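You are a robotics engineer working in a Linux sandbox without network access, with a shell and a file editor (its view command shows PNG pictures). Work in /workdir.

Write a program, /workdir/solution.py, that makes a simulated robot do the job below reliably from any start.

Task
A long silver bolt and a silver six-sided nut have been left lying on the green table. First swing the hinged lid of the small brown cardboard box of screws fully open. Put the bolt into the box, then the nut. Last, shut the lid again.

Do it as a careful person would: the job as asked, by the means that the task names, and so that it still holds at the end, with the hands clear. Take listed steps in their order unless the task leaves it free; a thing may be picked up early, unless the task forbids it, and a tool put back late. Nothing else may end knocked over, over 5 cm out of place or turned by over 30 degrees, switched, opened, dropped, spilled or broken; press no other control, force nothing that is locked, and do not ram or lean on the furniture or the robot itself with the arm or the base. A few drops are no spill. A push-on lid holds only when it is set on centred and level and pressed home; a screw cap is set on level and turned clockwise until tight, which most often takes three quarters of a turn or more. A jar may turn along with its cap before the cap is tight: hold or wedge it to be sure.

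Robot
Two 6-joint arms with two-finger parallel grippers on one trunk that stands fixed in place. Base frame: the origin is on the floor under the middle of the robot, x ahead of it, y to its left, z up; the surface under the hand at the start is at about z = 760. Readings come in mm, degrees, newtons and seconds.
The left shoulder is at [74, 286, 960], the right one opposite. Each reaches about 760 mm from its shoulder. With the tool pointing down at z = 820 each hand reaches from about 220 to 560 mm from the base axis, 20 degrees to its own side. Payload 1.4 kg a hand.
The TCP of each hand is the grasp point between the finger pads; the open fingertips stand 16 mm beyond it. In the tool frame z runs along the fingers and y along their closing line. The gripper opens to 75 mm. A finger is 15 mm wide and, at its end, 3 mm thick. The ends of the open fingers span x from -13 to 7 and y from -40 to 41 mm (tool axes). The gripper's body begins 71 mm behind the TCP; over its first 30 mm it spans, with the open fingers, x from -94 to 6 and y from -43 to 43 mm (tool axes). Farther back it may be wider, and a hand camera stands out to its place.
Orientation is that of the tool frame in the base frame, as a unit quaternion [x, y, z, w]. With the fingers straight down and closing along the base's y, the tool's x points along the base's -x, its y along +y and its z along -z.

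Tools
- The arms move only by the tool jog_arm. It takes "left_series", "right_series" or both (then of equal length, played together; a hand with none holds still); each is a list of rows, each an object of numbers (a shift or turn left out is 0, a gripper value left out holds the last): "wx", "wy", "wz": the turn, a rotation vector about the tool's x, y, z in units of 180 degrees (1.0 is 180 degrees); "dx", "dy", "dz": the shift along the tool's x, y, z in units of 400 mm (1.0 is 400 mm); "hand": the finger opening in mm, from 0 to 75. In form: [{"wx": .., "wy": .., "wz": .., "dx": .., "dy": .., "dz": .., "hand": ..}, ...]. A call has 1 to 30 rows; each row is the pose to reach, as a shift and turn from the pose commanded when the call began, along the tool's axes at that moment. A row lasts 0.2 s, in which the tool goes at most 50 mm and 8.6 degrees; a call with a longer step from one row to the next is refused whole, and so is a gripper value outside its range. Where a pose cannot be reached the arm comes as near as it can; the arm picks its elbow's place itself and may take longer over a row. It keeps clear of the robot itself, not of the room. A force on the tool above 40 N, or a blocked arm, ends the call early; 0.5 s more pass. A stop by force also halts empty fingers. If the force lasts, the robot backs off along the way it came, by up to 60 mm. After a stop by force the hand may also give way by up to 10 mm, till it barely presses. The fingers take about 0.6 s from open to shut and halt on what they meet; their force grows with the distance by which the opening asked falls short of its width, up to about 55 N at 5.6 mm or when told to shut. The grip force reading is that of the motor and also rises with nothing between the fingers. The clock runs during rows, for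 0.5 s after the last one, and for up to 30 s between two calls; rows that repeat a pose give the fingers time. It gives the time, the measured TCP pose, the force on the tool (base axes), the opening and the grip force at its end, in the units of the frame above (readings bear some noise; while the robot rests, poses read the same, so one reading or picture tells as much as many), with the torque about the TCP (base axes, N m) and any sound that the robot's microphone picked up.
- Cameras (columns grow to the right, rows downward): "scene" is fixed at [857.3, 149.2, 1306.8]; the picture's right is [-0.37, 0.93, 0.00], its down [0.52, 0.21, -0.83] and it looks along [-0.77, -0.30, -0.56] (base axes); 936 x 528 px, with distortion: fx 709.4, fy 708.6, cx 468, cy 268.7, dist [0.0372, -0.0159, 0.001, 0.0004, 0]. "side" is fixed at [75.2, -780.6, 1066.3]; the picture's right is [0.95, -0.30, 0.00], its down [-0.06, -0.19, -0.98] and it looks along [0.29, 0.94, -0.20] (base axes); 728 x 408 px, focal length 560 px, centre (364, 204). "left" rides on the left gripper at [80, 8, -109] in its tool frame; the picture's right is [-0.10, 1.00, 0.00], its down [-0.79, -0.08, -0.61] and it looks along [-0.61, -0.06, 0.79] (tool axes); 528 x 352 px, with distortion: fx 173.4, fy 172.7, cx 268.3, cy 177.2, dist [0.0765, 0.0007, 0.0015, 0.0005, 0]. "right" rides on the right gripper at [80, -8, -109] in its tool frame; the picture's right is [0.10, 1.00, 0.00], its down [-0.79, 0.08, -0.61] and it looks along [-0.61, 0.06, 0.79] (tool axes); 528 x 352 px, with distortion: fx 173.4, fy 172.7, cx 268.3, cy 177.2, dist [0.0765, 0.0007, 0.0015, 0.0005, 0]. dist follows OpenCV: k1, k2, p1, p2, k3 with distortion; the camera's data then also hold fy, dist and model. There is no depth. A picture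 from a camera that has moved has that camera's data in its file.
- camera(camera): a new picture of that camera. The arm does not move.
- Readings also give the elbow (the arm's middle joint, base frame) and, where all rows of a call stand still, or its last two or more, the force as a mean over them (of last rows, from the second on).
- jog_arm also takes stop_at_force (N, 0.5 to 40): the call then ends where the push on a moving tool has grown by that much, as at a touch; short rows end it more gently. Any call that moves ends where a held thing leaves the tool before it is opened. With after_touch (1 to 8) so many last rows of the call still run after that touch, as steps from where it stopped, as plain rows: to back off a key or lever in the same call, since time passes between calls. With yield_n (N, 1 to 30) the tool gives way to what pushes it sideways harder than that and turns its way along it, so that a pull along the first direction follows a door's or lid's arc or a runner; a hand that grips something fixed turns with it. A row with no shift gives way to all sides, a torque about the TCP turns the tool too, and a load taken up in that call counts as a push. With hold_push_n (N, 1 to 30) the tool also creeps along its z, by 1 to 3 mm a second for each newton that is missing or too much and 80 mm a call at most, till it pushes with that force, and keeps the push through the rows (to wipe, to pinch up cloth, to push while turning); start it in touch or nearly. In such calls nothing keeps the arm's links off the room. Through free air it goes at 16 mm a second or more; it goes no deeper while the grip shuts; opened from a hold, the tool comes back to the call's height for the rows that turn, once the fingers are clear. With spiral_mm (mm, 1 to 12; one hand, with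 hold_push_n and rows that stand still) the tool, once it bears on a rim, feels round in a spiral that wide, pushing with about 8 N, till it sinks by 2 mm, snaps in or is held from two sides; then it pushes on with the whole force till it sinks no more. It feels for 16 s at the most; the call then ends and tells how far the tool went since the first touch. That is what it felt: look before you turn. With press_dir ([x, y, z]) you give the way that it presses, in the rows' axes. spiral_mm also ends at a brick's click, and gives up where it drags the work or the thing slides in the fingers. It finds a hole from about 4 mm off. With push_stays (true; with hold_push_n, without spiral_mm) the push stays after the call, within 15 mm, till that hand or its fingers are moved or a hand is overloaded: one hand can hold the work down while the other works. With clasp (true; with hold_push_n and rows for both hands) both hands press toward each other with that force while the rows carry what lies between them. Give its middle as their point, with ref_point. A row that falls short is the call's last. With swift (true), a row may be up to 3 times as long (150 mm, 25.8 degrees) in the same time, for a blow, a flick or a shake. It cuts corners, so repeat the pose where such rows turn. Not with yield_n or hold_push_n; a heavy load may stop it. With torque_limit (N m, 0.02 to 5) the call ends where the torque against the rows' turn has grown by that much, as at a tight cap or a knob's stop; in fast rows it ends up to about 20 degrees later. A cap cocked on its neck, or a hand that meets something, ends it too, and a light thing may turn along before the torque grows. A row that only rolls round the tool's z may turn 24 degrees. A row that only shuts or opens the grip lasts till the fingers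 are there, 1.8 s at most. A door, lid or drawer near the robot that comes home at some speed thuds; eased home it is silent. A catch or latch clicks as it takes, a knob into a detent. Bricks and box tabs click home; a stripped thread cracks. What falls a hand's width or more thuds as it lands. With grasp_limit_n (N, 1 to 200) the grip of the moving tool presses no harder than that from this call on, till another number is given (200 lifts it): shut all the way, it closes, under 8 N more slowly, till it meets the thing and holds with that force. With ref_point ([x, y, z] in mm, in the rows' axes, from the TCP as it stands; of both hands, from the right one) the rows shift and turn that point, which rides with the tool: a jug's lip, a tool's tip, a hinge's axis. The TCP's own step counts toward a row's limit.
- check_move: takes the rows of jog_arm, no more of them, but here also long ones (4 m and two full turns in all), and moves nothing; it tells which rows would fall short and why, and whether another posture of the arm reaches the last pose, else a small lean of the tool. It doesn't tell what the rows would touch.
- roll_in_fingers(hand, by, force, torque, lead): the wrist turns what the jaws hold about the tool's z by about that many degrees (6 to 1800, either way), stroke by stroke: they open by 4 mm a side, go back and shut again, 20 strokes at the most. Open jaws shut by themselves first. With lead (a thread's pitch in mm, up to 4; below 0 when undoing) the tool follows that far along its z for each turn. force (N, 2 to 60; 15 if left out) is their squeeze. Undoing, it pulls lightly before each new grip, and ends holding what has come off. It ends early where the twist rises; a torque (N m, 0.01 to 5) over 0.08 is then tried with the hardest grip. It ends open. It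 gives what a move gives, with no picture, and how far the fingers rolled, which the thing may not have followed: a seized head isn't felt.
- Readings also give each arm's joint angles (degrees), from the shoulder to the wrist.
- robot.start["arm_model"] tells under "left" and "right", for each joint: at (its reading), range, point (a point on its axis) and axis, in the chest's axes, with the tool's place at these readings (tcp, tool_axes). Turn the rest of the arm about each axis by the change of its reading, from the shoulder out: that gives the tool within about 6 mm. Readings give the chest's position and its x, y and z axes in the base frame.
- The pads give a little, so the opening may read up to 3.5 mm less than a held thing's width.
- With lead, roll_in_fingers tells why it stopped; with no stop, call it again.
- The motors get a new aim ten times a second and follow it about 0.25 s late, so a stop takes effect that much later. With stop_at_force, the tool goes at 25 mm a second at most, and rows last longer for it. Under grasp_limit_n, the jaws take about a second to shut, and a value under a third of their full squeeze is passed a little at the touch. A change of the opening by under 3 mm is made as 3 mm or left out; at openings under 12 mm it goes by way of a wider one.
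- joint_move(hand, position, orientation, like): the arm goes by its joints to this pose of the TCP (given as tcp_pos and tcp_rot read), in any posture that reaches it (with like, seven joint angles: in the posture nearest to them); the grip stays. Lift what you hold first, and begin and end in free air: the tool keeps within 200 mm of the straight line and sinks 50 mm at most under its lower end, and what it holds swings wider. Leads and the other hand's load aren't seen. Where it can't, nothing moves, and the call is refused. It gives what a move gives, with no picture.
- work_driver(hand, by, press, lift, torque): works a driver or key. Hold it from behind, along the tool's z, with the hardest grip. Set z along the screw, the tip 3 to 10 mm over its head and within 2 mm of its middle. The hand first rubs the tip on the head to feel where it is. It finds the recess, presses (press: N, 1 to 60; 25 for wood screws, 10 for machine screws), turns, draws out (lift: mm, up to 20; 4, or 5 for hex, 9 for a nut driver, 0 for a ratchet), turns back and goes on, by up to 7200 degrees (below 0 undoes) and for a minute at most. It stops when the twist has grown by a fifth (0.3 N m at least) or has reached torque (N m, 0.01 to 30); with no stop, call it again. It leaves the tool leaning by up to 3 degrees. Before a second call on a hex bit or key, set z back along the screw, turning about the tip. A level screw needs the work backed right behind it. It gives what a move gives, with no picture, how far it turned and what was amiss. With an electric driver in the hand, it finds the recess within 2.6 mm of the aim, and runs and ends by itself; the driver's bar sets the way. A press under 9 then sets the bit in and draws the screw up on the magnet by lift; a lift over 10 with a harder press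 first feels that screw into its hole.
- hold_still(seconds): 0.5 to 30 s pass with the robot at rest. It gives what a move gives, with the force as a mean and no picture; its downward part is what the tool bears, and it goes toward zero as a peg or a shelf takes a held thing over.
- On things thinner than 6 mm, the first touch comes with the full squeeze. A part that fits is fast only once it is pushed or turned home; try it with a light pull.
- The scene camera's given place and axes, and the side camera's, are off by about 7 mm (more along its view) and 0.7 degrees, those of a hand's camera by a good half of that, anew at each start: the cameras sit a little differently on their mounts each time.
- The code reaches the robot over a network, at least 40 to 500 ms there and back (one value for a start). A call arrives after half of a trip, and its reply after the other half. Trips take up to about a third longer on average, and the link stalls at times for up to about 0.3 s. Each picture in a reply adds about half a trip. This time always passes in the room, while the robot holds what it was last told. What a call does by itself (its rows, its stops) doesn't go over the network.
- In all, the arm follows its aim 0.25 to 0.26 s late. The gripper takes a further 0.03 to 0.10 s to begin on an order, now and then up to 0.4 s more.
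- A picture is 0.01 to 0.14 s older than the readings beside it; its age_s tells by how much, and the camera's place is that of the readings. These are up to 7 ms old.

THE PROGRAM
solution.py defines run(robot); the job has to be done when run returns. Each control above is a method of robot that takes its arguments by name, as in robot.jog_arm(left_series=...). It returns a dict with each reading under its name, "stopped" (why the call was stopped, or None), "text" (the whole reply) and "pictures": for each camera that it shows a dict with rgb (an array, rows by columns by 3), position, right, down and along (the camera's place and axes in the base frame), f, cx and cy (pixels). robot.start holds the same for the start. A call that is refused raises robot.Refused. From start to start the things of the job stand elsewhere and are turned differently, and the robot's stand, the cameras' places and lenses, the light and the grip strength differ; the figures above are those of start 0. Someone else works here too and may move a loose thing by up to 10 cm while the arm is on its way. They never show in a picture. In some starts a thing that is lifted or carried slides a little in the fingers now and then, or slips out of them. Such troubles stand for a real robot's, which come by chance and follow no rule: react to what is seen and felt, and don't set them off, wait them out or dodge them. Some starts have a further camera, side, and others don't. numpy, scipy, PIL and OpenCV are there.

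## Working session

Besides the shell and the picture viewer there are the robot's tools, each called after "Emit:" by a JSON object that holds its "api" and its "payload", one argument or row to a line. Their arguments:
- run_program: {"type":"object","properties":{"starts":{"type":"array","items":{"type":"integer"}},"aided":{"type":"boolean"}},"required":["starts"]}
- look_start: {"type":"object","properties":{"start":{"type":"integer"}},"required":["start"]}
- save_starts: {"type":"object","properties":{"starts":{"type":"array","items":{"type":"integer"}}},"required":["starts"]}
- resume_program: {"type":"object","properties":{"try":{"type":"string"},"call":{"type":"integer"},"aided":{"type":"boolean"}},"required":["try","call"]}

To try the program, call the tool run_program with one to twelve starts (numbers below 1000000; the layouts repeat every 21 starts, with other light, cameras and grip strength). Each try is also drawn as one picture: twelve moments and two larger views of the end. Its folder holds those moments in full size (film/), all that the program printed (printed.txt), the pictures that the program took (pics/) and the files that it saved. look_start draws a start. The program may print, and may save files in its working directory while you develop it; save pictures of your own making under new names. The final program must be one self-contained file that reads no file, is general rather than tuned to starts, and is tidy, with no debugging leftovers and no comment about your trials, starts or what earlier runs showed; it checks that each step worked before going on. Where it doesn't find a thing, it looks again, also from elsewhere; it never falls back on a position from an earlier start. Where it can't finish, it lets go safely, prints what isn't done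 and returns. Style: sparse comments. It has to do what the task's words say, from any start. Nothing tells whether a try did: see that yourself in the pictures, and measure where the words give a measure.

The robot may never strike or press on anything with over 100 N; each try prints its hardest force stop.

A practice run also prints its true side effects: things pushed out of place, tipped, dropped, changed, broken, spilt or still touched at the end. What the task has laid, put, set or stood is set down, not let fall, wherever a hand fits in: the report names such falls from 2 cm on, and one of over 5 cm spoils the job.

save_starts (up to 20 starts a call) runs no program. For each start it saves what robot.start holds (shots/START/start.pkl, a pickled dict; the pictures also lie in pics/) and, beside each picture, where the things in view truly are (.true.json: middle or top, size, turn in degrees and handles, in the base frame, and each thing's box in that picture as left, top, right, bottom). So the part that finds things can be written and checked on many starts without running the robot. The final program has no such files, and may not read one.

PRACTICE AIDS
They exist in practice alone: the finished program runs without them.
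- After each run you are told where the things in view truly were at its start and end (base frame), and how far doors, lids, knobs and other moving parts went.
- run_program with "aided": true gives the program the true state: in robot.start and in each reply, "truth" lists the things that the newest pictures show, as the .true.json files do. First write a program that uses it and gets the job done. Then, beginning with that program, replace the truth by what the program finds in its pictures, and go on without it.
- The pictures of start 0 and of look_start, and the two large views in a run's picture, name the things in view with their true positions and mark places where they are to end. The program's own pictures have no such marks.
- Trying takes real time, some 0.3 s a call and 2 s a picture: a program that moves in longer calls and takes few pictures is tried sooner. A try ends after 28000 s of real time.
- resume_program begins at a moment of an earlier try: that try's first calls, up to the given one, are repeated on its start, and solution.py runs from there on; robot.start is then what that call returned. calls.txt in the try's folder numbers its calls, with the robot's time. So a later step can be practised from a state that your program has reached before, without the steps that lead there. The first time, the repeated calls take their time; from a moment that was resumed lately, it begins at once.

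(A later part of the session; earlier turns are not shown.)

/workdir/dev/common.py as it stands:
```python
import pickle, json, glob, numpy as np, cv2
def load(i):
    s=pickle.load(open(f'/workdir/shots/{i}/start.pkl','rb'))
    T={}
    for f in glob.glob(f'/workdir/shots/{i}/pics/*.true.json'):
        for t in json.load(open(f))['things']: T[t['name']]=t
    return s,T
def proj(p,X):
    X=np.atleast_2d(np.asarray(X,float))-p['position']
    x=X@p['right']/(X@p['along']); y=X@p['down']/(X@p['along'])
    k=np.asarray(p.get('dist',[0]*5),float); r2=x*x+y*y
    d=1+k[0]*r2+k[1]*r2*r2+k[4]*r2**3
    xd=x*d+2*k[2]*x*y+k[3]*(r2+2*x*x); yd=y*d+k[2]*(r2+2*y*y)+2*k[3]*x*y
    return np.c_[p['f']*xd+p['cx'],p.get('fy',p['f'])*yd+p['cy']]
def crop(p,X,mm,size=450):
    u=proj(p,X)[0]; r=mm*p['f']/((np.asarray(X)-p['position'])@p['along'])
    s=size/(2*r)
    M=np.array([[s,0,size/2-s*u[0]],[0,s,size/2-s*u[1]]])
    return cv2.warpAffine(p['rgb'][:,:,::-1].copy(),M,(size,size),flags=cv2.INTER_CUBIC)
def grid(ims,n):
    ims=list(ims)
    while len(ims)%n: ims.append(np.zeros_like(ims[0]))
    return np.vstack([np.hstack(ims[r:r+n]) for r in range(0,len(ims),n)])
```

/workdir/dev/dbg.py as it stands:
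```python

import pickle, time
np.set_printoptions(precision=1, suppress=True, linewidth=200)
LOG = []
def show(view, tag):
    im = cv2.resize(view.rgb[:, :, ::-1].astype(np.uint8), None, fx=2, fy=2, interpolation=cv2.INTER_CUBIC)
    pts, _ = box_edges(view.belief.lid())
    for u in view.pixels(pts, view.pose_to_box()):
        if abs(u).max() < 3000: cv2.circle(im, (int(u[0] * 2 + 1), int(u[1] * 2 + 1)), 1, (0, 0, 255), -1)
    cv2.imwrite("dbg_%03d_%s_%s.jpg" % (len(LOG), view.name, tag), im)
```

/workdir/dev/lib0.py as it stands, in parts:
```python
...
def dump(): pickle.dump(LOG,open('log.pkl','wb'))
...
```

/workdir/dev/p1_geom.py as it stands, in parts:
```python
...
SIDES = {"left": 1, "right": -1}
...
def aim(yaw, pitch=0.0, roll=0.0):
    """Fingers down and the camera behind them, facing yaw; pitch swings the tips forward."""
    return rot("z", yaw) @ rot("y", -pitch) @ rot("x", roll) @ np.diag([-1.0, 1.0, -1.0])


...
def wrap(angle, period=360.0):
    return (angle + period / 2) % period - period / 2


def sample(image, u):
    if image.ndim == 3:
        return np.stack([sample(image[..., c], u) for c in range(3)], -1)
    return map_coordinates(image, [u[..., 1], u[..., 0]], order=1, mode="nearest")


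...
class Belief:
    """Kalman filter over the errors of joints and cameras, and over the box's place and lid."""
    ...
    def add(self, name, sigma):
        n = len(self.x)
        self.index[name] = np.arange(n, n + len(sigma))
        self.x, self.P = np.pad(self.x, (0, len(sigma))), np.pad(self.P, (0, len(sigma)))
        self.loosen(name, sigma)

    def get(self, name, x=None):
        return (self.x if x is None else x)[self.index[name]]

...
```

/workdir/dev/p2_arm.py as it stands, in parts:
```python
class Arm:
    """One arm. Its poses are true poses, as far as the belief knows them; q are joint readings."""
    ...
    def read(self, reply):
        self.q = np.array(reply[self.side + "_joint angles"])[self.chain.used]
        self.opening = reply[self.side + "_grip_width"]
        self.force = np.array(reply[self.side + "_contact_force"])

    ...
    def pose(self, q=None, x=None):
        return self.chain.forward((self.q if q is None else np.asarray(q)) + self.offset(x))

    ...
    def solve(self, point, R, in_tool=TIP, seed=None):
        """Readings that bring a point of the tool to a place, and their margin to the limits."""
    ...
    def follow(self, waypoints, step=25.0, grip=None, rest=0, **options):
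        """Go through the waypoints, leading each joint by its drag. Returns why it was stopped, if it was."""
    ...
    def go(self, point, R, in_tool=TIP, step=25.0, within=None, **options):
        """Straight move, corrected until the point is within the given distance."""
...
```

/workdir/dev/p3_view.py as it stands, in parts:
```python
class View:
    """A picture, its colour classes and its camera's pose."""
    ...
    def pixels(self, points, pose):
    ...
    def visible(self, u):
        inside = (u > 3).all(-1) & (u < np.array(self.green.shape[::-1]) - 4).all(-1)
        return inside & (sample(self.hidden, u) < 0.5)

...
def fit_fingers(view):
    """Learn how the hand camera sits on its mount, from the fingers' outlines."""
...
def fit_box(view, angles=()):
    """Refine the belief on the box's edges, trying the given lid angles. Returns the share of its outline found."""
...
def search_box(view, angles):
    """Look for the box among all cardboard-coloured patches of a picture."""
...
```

Emit:
{"api": "run_program", "payload": {
  "starts": [4],
  "aided": true
}}

```text
start 4: the program ran to its end; ended at 44 s after 49 calls; force stops 0; side effects: none; picture: runs/005_start4/film.png
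truly, at the start (base frame, mm): screw box lid middle [429.0, 0.0, 811.0], turned to -0.0 degrees (shut 0.0, open 115.0); spare bolt middle [350.0, 129.0, 769.0], turned -12.0 degrees; spare nut middle [426.0, -118.0, 764.0], turned 21.0 degrees; box of screws middle [430.0, 0.0, 785.0], turned -90.0 degrees; gauge zero key middle [569.0, -200.0, 921.0], slid to -0.0 (shut 0.0, open 2.0); small steel-top scale tare button middle [564.0, -80.0, 779.0], slid to -0.0 (shut 0.0, open 2.0); orange gauge lifter middle [588.0, -175.0, 828.0], slid to -0.0 (shut 0.0, open 20.0); thickness gauge middle [625.0, -200.0, 855.0], turned -90.0 degrees; small steel-top scale middle [650.0, -25.0, 769.0], turned -90.0 degrees
truly, at the end (base frame, mm): screw box lid middle [484.0, 0.0, 843.0], turned to 116.4 degrees (shut 0.0, open 115.0); spare bolt middle [350.0, 129.0, 769.0], turned -12.0 degrees; box of screws top [431.0, 0.0, 761.0], turned -90.0 degrees; spare nut middle [426.0, -118.0, 764.0], turned 21.0 degrees; box of screws middle [431.0, 0.0, 785.0], turned -90.0 degrees; M5 socket screw middle [407.0, -1.0, 765.0], turned 173.0 degrees; M5 socket screw middle [423.0, 1.0, 765.0], turned -8.0 degrees; M5 socket screw middle [407.0, 35.0, 765.0], turned -16.0 degrees; M5 socket screw middle [439.0, -2.0, 765.0], turned 173.0 degrees; M5 socket screw middle [407.0, -34.0, 765.0], turned -16.0 degrees; M5 socket screw middle [423.0, -34.0, 765.0], turned 168.0 degrees; M5 socket screw middle [422.0, 35.0, 765.0], turned 169.0 degrees; M5 socket screw middle [438.0, 33.0, 765.0], turned -12.0 degrees; M5 socket screw middle [455.0, -2.0, 765.0], turned -18.0 degrees; M5 socket screw middle [439.0, -35.0, 765.0], turned -14.0 degrees; M5 socket screw middle [455.0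, -34.0, 765.0], turned 166.0 degrees
truly, parts that move: screw box lid turns from 0 (shut) to 115 (open) degrees: -0 at the start, -0 to 116.4 on the way, 116.4 at the end; gauge zero key slides from 0 (shut) to 2 (open) mm: -0 at the start, -0 to -0 on the way, -0 at the end; small steel-top scale tare button slides from 0 (shut) to 2 (open) mm: -0 at the start, -0 to -0 on the way, -0 at the end; orange gauge lifter slides from 0 (shut) to 20 (open) mm: -0 at the start, -0 to -0 on the way, -0 at the end; blue tester clamp turns from 0 (shut) to 62 (open) degrees: 61.9 at the start, 61.9 to 61.9 on the way, 61.9 at the end; tester power switch turns from -22 (shut) to 22 (open) degrees: 22 at the start, 22 to 22 on the way, 22 at the end
.0, 785.0] 20.1
a20 side fing 0.00 fit 0.00 0.54 0 [421.2  -2.6   0.1] [60.] true [431.0, 0.0, 785.0] 20.1
a20 left fing 0.00 fit 0.00 0.45 0 [421.2  -2.6   0.1] [60.] true [431.0, 0.0, 785.0] 20.1
[(68, 35), (66, 50)] [42.1 43. ] None [ 0.4 -1.4  0. ] [-1.2  0.8 -2.7]
a50 scene fing 0.00 fit 0.97 0.97 1 [421.1  -2.5   0.1] [50.1] true [431.0, 0.0, 785.0] 49.0
a50 side fing 0.00 fit 0.96 0.96 1 [421.3  -2.4   0.1] [49.8] true [431.0, 0.0, 785.0] 49.0
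a50 left fing 0.00 fit 0.93 0.93 2 [421.8  -2.6   0.1] [49.5] true [431.0, 0.0, 785.0] 49.3
[(66, 65), (66, 80)] [43.9 45. ] None [-1.3  3.  -2.1] [-2.2  4.7 -0.1]
a80 scene fing 0.00 fit 0.96 0.96 1 [421.7  -2.5   0.1] [78.1] true [431.0, 0.0, 785.0] 78.4
a80 side fing 0.00 fit 0.96 0.96 1 [421.9  -2.5   0.1] [78.1] true [431.0, 0.0, 785.0] 78.4
a80 left fing 0.00 fit 0.93 0.93 1 [422.7  -2.6   0.1] [78.2] true [431.0, 0.0, 785.0] 78.4
[(66, 95)] [46.3] None [ 0.8  0.9 -1.7] [-4.7  8.3  0.1]
a95 scene fing 0.00 fit 0.89 0.89 1 [422.6  -2.5   0.1] [94.7] true [431.0, 0.0, 785.0] 95.2
a95 side fing 0.00 fit 0.96 0.96 0 [422.8  -2.4   0.1] [94.7] true [431.0, 0.0, 785.0] 95.2
a95 left fing 0.00 fit 0.92 0.92 3 [423.   -2.4   0.1] [94.7] true [431.0, 0.0, 785.0] 95.2
[(66, 105)] [47.2] None [-1.8  1.1 -0.3] [-4.2  3.7  0.1]
a105 scene fing 0.00 fit 0.89 0.89 1 [423.   -2.3   0.1] [102.8] true [431.0, 0.0, 785.0] 103.3
a105 side fing 0.00 fit 0.91 0.91 0 [423.1  -2.2   0.1] [102.8] true [431.0, 0.0, 785.0] 103.3
a105 left fing 0.00 fit 0.86 0.86 2 [423.3  -2.1   0.1] [102.7] true [431.0, 0.0, 785.0] 103.3
[(66, 115)] [47.9] None [ 1.1 -0.9  1.4] [ 0.  -0.5  0.4]
a115 scene fing 0.00 fit 0.88 0.88 1 [423.4  -2.1   0.1] [115.3] true [431.0, 0.0, 785.0] 116.1
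a115 side fing 0.00 fit 0.80 0.80 0 [423.5  -2.    0.1] [115.3] true [431.0, 0.0, 785.0] 116.4
a115 left fing 0.00 fit 0.88 0.88 0 [423.8  -2.    0.1] [115.3] true [431.0, 0.0, 785.0] 116.4
open scene fing 0.00 fit 0.97 0.97 1 [423.9  -2.    0.1] [115.8] true [431.0, 0.0, 785.0] 116.4
open left fing 0.00 fit 0.97 0.97 1 [423.6  -2.    0.1] [115.7] true [431.0, 0.0, 785.0] 116.4
inside0 left fing 0.34 fit 0.91 0.91 1 [422.9  -1.7   0.1] [115.8] true [431.0, 0.0, 785.0] 116.4
inside1 left fing 0.20 fit 0.91 0.91 0 [422.8  -1.7   0.1] [115.8] true [431.0, 0.0, 785.0] 116.4
inside2 left fing 0.14 fit 0.92 0.92 0 [422.9  -1.7   0.1] [115.7] true [431.0, 0.0, 785.0] 116.4
later scene fing 0.00 fit 0.97 0.97 0 [423.   -1.7   0.1] [115.7] true [431.0, 0.0, 785.0] 116.4
```

View /workdir/runs/005_start4/film.png

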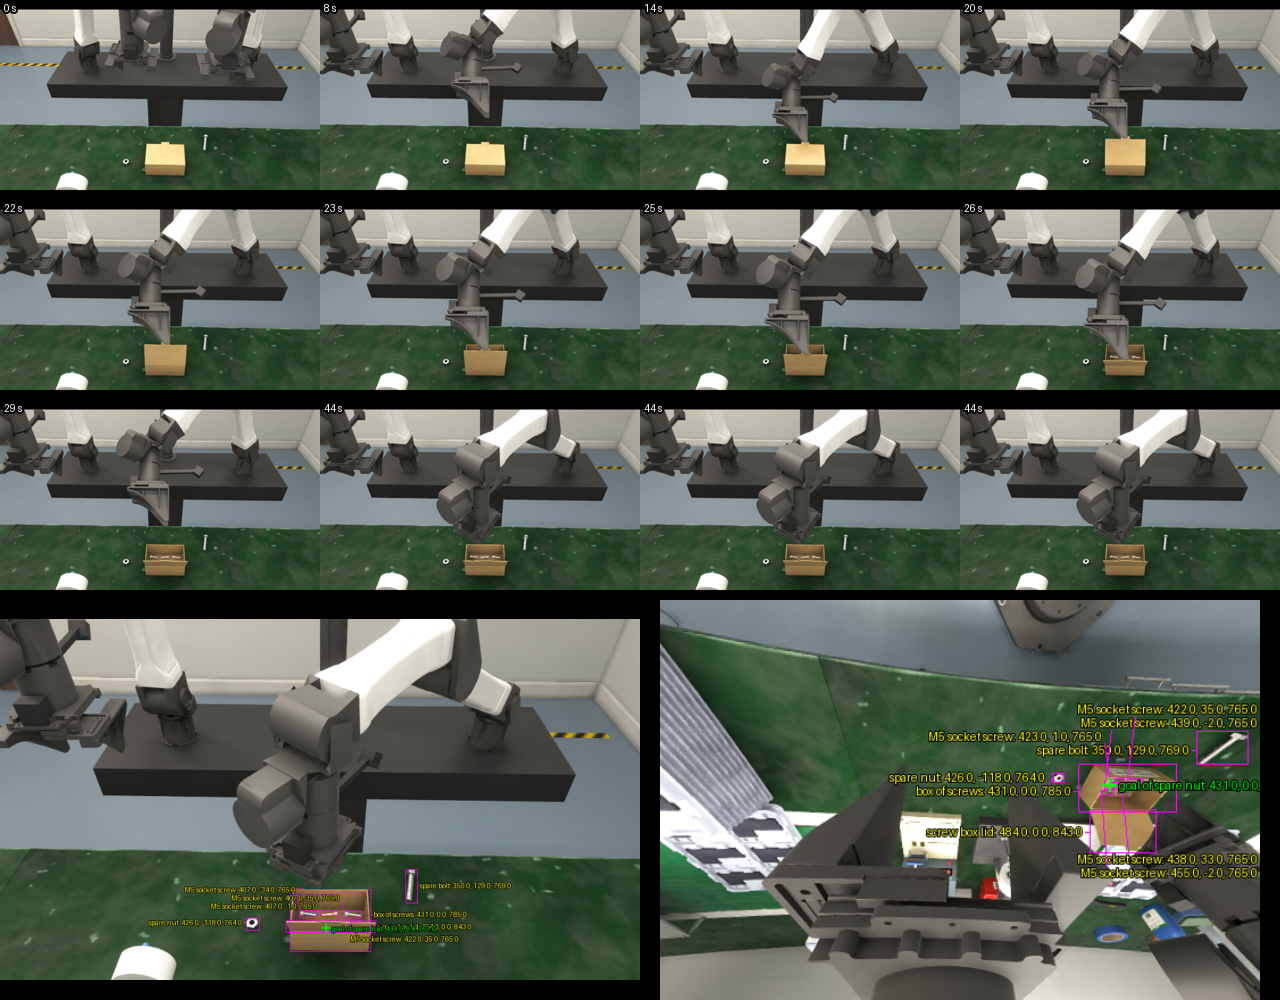

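```bash
cd /workdir/runs/005_start4; head -20 printed.txt; ls; cat calls.txt | head -20 | cut -c1-200
```

```text
[np.float64(0.4189189189189189), np.float64(0.5850347016520293)] True [np.float64(0.9782608695652174), np.float64(0.990909090909091), np.float64(0.9318181818181818)]
park [-7.1  2.6 94.6 81.  88.7 -9.4] 7.04495040079685
[ 0.3  0.3 -0.4 -0.4  0.1  0.1]
park right fing 0.76 fit 0.99 0.99 8 [421.9  -1.7  -0.1] [0.7] true [430.0, 0.0, 785.0] -0.0
hook [  1.5 -37.5  16. ]
above [ 65.4  22.3 108.9  17.  139.  -39.2] 38.97938528198543
[-0.1  0.2 -0.1  0.3 -0.1 -0.1]
above left fing 0.34 fit 0.95 0.95 1 [421.3  -2.7   0. ] [0.7] true [430.0, 0.0, 785.0] -0.0
[0.7 0.4 0.4]
pre left fing 0.36 fit 0.90 0.90 1 [421.4  -2.6   0. ] [0.6] true [430.0, 0.0, 785.0] -0.0
[-1.   0.5 -0.8]
pre2 left fing 0.00 fit 0.96 0.96 0 [421.4  -2.8   0.1] [0.6] true [430.0, 0.0, 785.0] -0.0
[ 1.   0.2 -0.6]
in left fing 0.00 fit 0.97 0.97 0 [421.5  -2.8   0.1] [0.5] true [430.0, 0.0, 785.0] -0.0
in side fing 0.00 fit 0.94 0.94 0 [421.6  -2.7   0.1] [0.5] true [430.0, 0.0, 785.0] -0.0
[(73, 0), (73, 10), (72, 20)] [40.8 40.9 41.2] None [-1.  -1.3  0.7] [-0.1 -4.  -3.3]
a20 scene fing 0.00 fit 0.77 0.77 0 [421.2  -2.6   0.1] [60.] true [431.0, 0.0, 785.0] 20.1
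a20 side fing 0.00 fit 0.00 0.54 0 [421.2  -2.6   0.1] [60.] true [431.0, 0.0, 785.0] 20.1
a20 left fing 0.00 fit 0.00 0.45 0 [421.2  -2.6   0.1] [60.] true [431.0, 0.0, 785.0] 20.1
[(68, 35), (66, 50)] [42.1 43. ] None [ 0.4 -1.4  0. ] [-1.2  0.8 -2.7]
calls.txt
dbg_001_right_park.jpg
dbg_002_left_above.jpg
dbg_003_left_pre.jpg
dbg_004_left_pre2.jpg
dbg_005_left_in.jpg
dbg_006_side_in.jpg
dbg_007_scene_a20.jpg
dbg_008_side_a20.jpg
dbg_009_left_a20.jpg
dbg_010_scene_a50.jpg
dbg_011_side_a50.jpg
dbg_012_left_a50.jpg
dbg_013_scene_a80.jpg
dbg_014_side_a80.jpg
dbg_015_left_a80.jpg
dbg_016_scene_a95.jpg
dbg_017_side_a95.jpg
dbg_018_left_a95.jpg
dbg_019_scene_a105.jpg
dbg_020_side_a105.jpg
dbg_021_left_a105.jpg
dbg_022_scene_a115.jpg
dbg_023_side_a115.jpg
dbg_024_left_a115.jpg
dbg_025_scene_open.jpg
dbg_026_left_open.jpg
dbg_027_left_inside0.jpg
dbg_028_left_inside1.jpg
dbg_029_left_inside2.jpg
dbg_030_scene_later.jpg
film
film.png
log.pkl
pics
printed.txt
solution.py
1 2.5 s jog_arm
2 2.6 s camera
3 8.2 s jog_arm
4 8.2 s camera
5 10.2 s jog_arm
6 11.0 s jog_arm
7 11.1 s camera
8 12.3 s jog_arm
9 13.1 s jog_arm
10 13.8 s jog_arm
11 13.9 s camera
12 15.3 s jog_arm
13 15.4 s camera
14 15.6 s camera
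15 17.5 s jog_arm
16 17.5 s camera
17 17.7 s camera
18 18.0 s camera
19 19.5 s jog_arm
20 19.6 s camera
```

```bash
cd /workdir/runs/005_start4; python -c "
import cv2,numpy as np
a=[cv2.resize(cv2.imread(f),(792,528)) for f in ['dbg_005_left_in.jpg','dbg_026_left_open.jpg','dbg_027_left_inside0.jpg','dbg_028_left_inside1.jpg']]
cv2.imwrite('/tmp/a.png',np.vstack([np.hstack(a[:2]),np.hstack(a[2:])]))"
```

```text
(no output)
```

View /tmp/a.png

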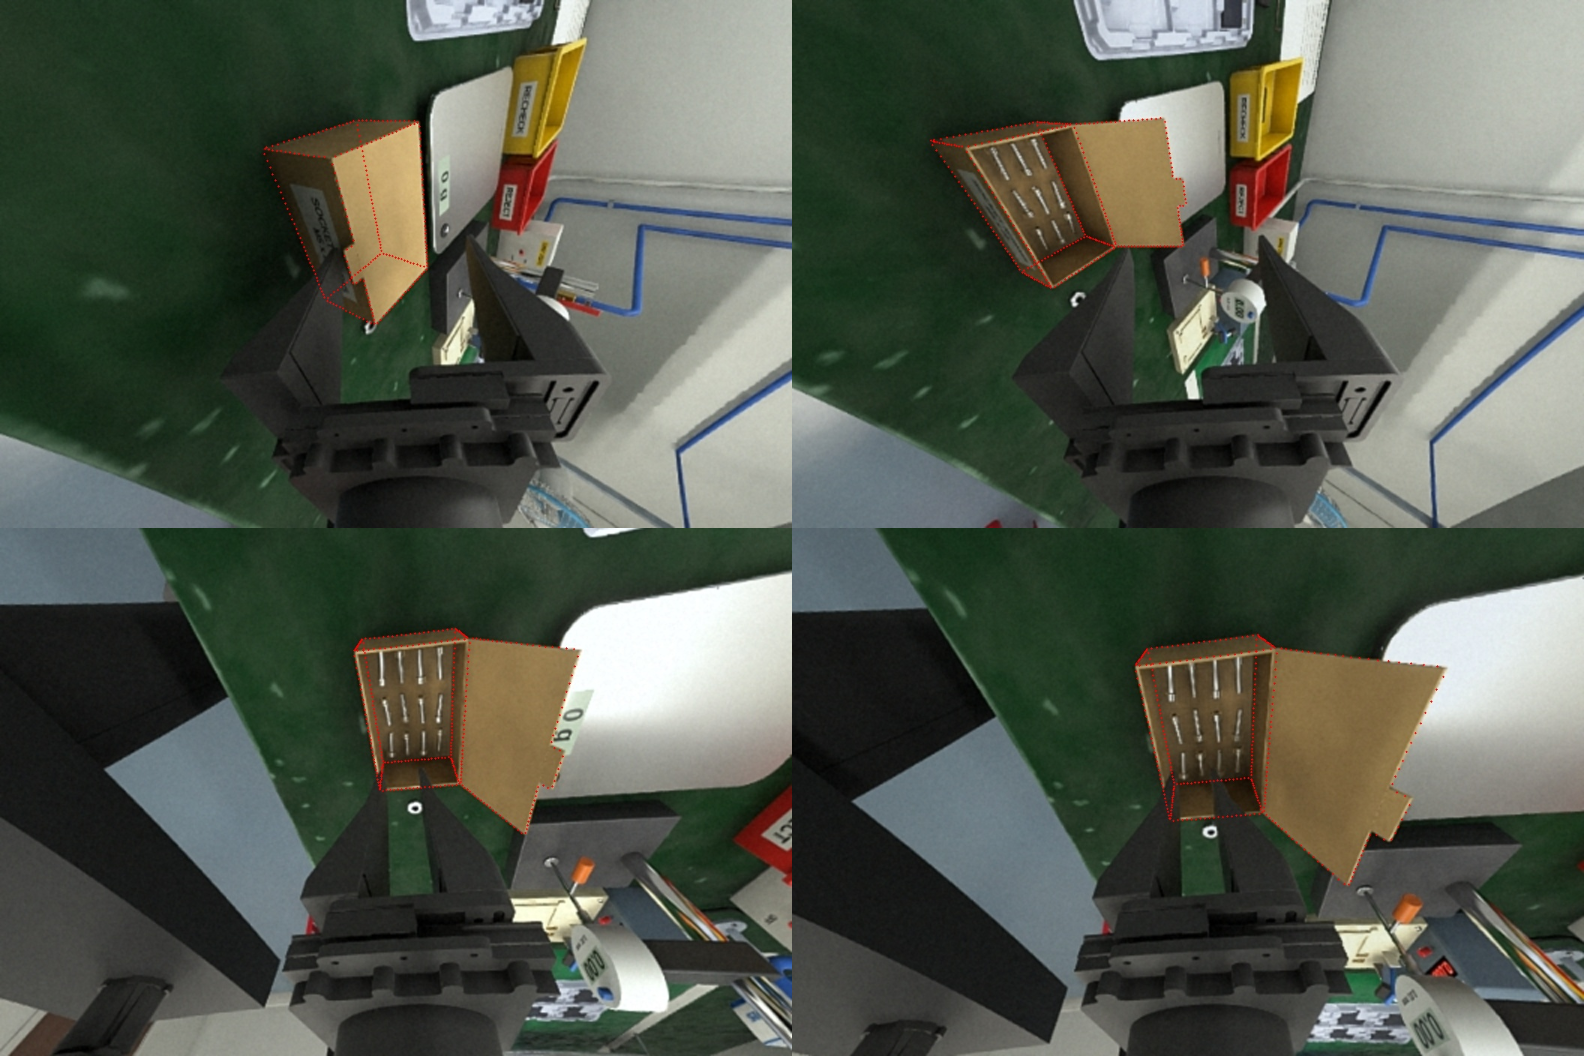

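```bash
cd /workdir/dev; cat > base.py <<'E'
from common import *
import time,os
for f in('p1_geom','p2_arm','p3_view','p4_parts','p5_plan'):
    if os.path.exists('/workdir/dev/'+f+'.py'): exec(open('/workdir/dev/'+f+'.py').read())
np.set_printoptions(precision=1,suppress=True,linewidth=200)
class Rb: pass
def setup(i):
    s,T=load(i); rb=Rb(); rb.start=s
    B=Belief(); B.add('box',[1,1,1]); B.add('lid',[1]); arms={k:Arm(rb,k,B) for k in SIDES}
    V={k:View(k,p,B,arms.get(k)) for k,p in s['pictures'].items()}
    for k in SIDES: fit_fingers(V[k])
    search_box(V['scene'],[0]); [fit_box(V[k]) for k in('side','left','right')]
    return s,T,B,arms,V
E
cat > t4.py <<'E'
from base import *
ims=[]
for i in (0,6,11,18):
    s,T,B,arms,V=setup(i)
    g=np.stack(np.meshgrid(np.arange(680,230,-2.),np.arange(400,-450,-2.),indexing='ij'),-1)
    P=np.concatenate([g,np.full(g.shape[:2]+(1,),765.)],-1)
    for k,v in V.items():
        u=v.pixels(P,v.pose()); im=sample(v.rgb,u)*v.visible(u)[...,None]
        ims.append(im[:,:,::-1].astype(np.uint8))
cv2.imwrite('/tmp/a.png',grid(ims,4))
E
python t4.py
```

```text
(no output)
```

View /tmp/a.png

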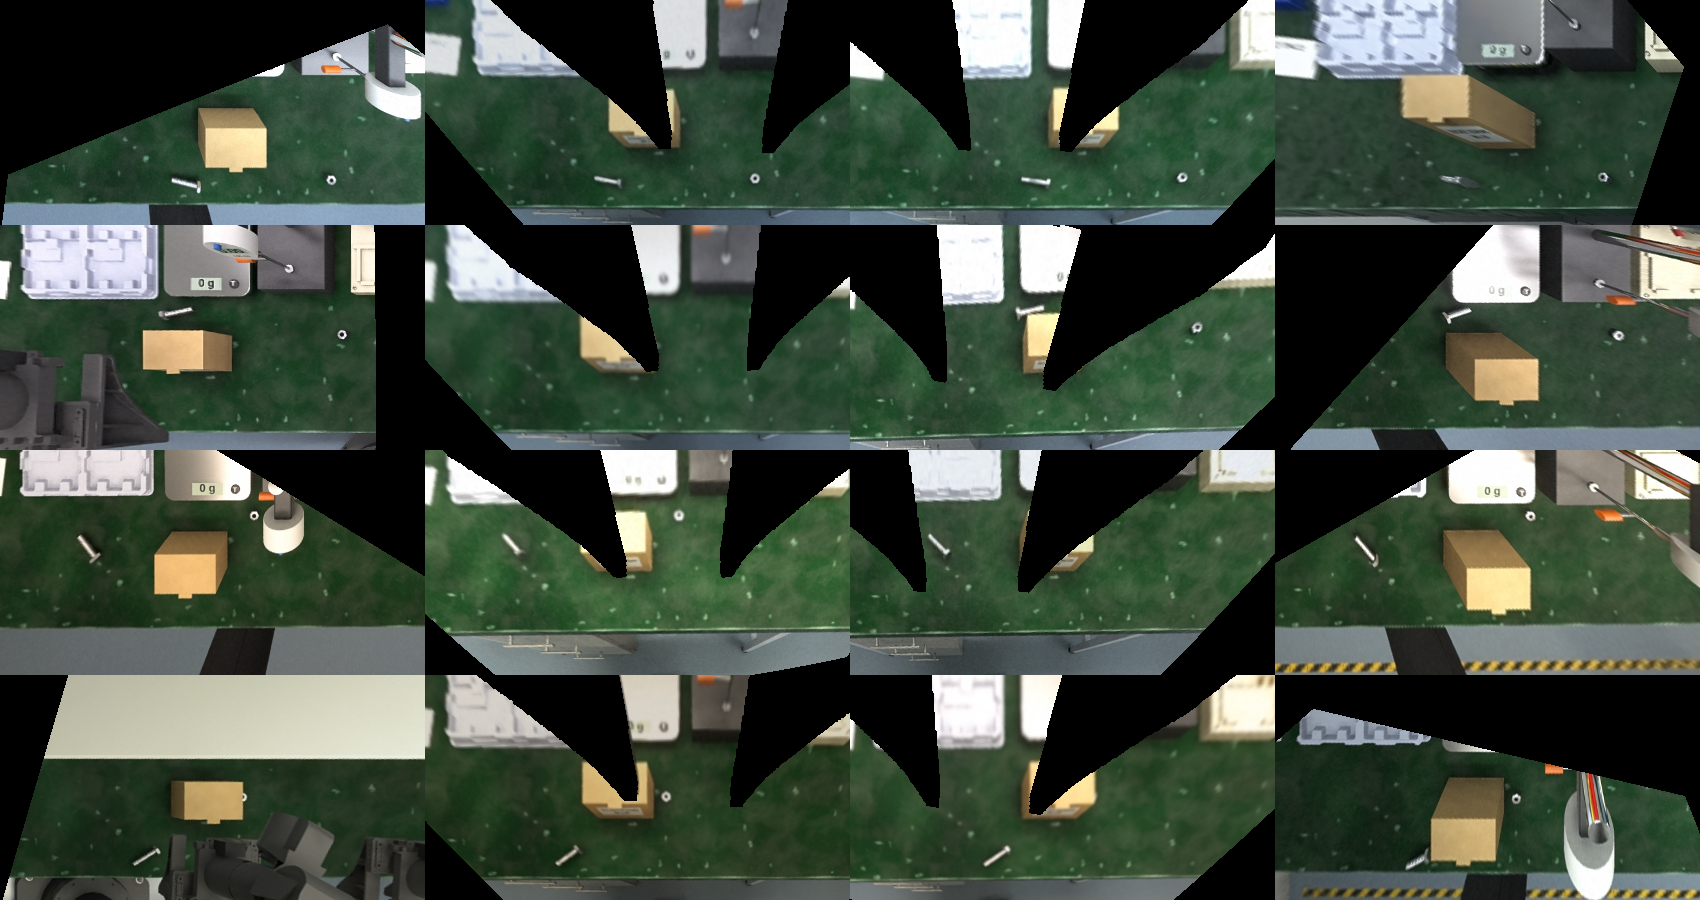

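```bash
cd /workdir/dev; cat > e4.py <<'E'

def run(robot):
    B = Belief(); B.add('box', [1, 1, 1]); B.add('lid', [1])
    arms = {k: Arm(robot, k, B) for k in SIDES}
    V = {k: View(k, p, B, arms.get(k)) for k, p in robot.start['pictures'].items()}
    [fit_fingers(V[k]) for k in SIDES]; search_box(V['scene'], [0]); [fit_box(V[k]) for k in V if k != 'scene']
    T = {t['name']: t for t in robot.start['truth']}
    def look(name, tag, fingers=True):
        r = robot.camera(camera=name); v = View(name, r['pictures'][name], B, arms.get(name))
        g = fit_fingers(v) if name in arms else 0
        ok = fit_box(v)
        T.update({t['name']: t for t in r.get('truth', [])})
        LOG.append(dict(tag=tag, name=name, pic=r['pictures'][name], x=B.x.copy(), P=B.P.copy(), index=dict(B.index), q={k: a.q for k, a in arms.items()}, w={k: a.opening for k, a in arms.items()}, truth=dict(T), g=g, ok=ok))
    for k, a in arms.items():
        q, m = a.solve(np.array([290, 330 * a.sign, 980.]), aim(-35 * a.sign)); a.park = q; a.follow([q], 45, grip=40); look(k, 'park')
    look('scene', 'park')
    for name, side in (('spare bolt', 'left'), ('spare nut', 'right')):
        arm = arms[side]
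        if name not in T: continue
        c = np.array(T[name]['centre']); c[:2] += B.get('box')[:2] - T['box of screws']['centre'][:2]
        best = None
        for yaw in (np.arange(-2, 3) * 180 if side == 'left' else np.arange(-6, 7) * 60) + T[name]['yaw']:
            for pitch in (0, 15, 30):
                q, m = arm.solve(np.array([c[0], c[1], 830]), aim(yaw, pitch))
                s = min(m, 15) - pitch / 5 - abs(wrap(yaw + 70 * arm.sign)) / 30
                if best is None or s > best[0]: best = s, yaw, pitch, q, m
        _, yaw, pitch, q, m = best
        if m < 0: print('no reach'); continue
        arm.follow([q], 45); look(side, name + ' 70')
        arm.go(np.array([c[0], c[1], 785]), aim(yaw, pitch)); look(side, name + ' 25')
        arm.go(np.array([c[0], c[1], 880]), aim(yaw, pitch)); look(side, name + ' 120')
        arm.follow([arm.park], 45)
    pickle.dump([robot.start] + LOG, open('log.pkl', 'wb'))
E
cat p1_geom.py p2_arm.py p3_view.py dbg.py e4.py > ../solution.py
```

```text
(no output)
```

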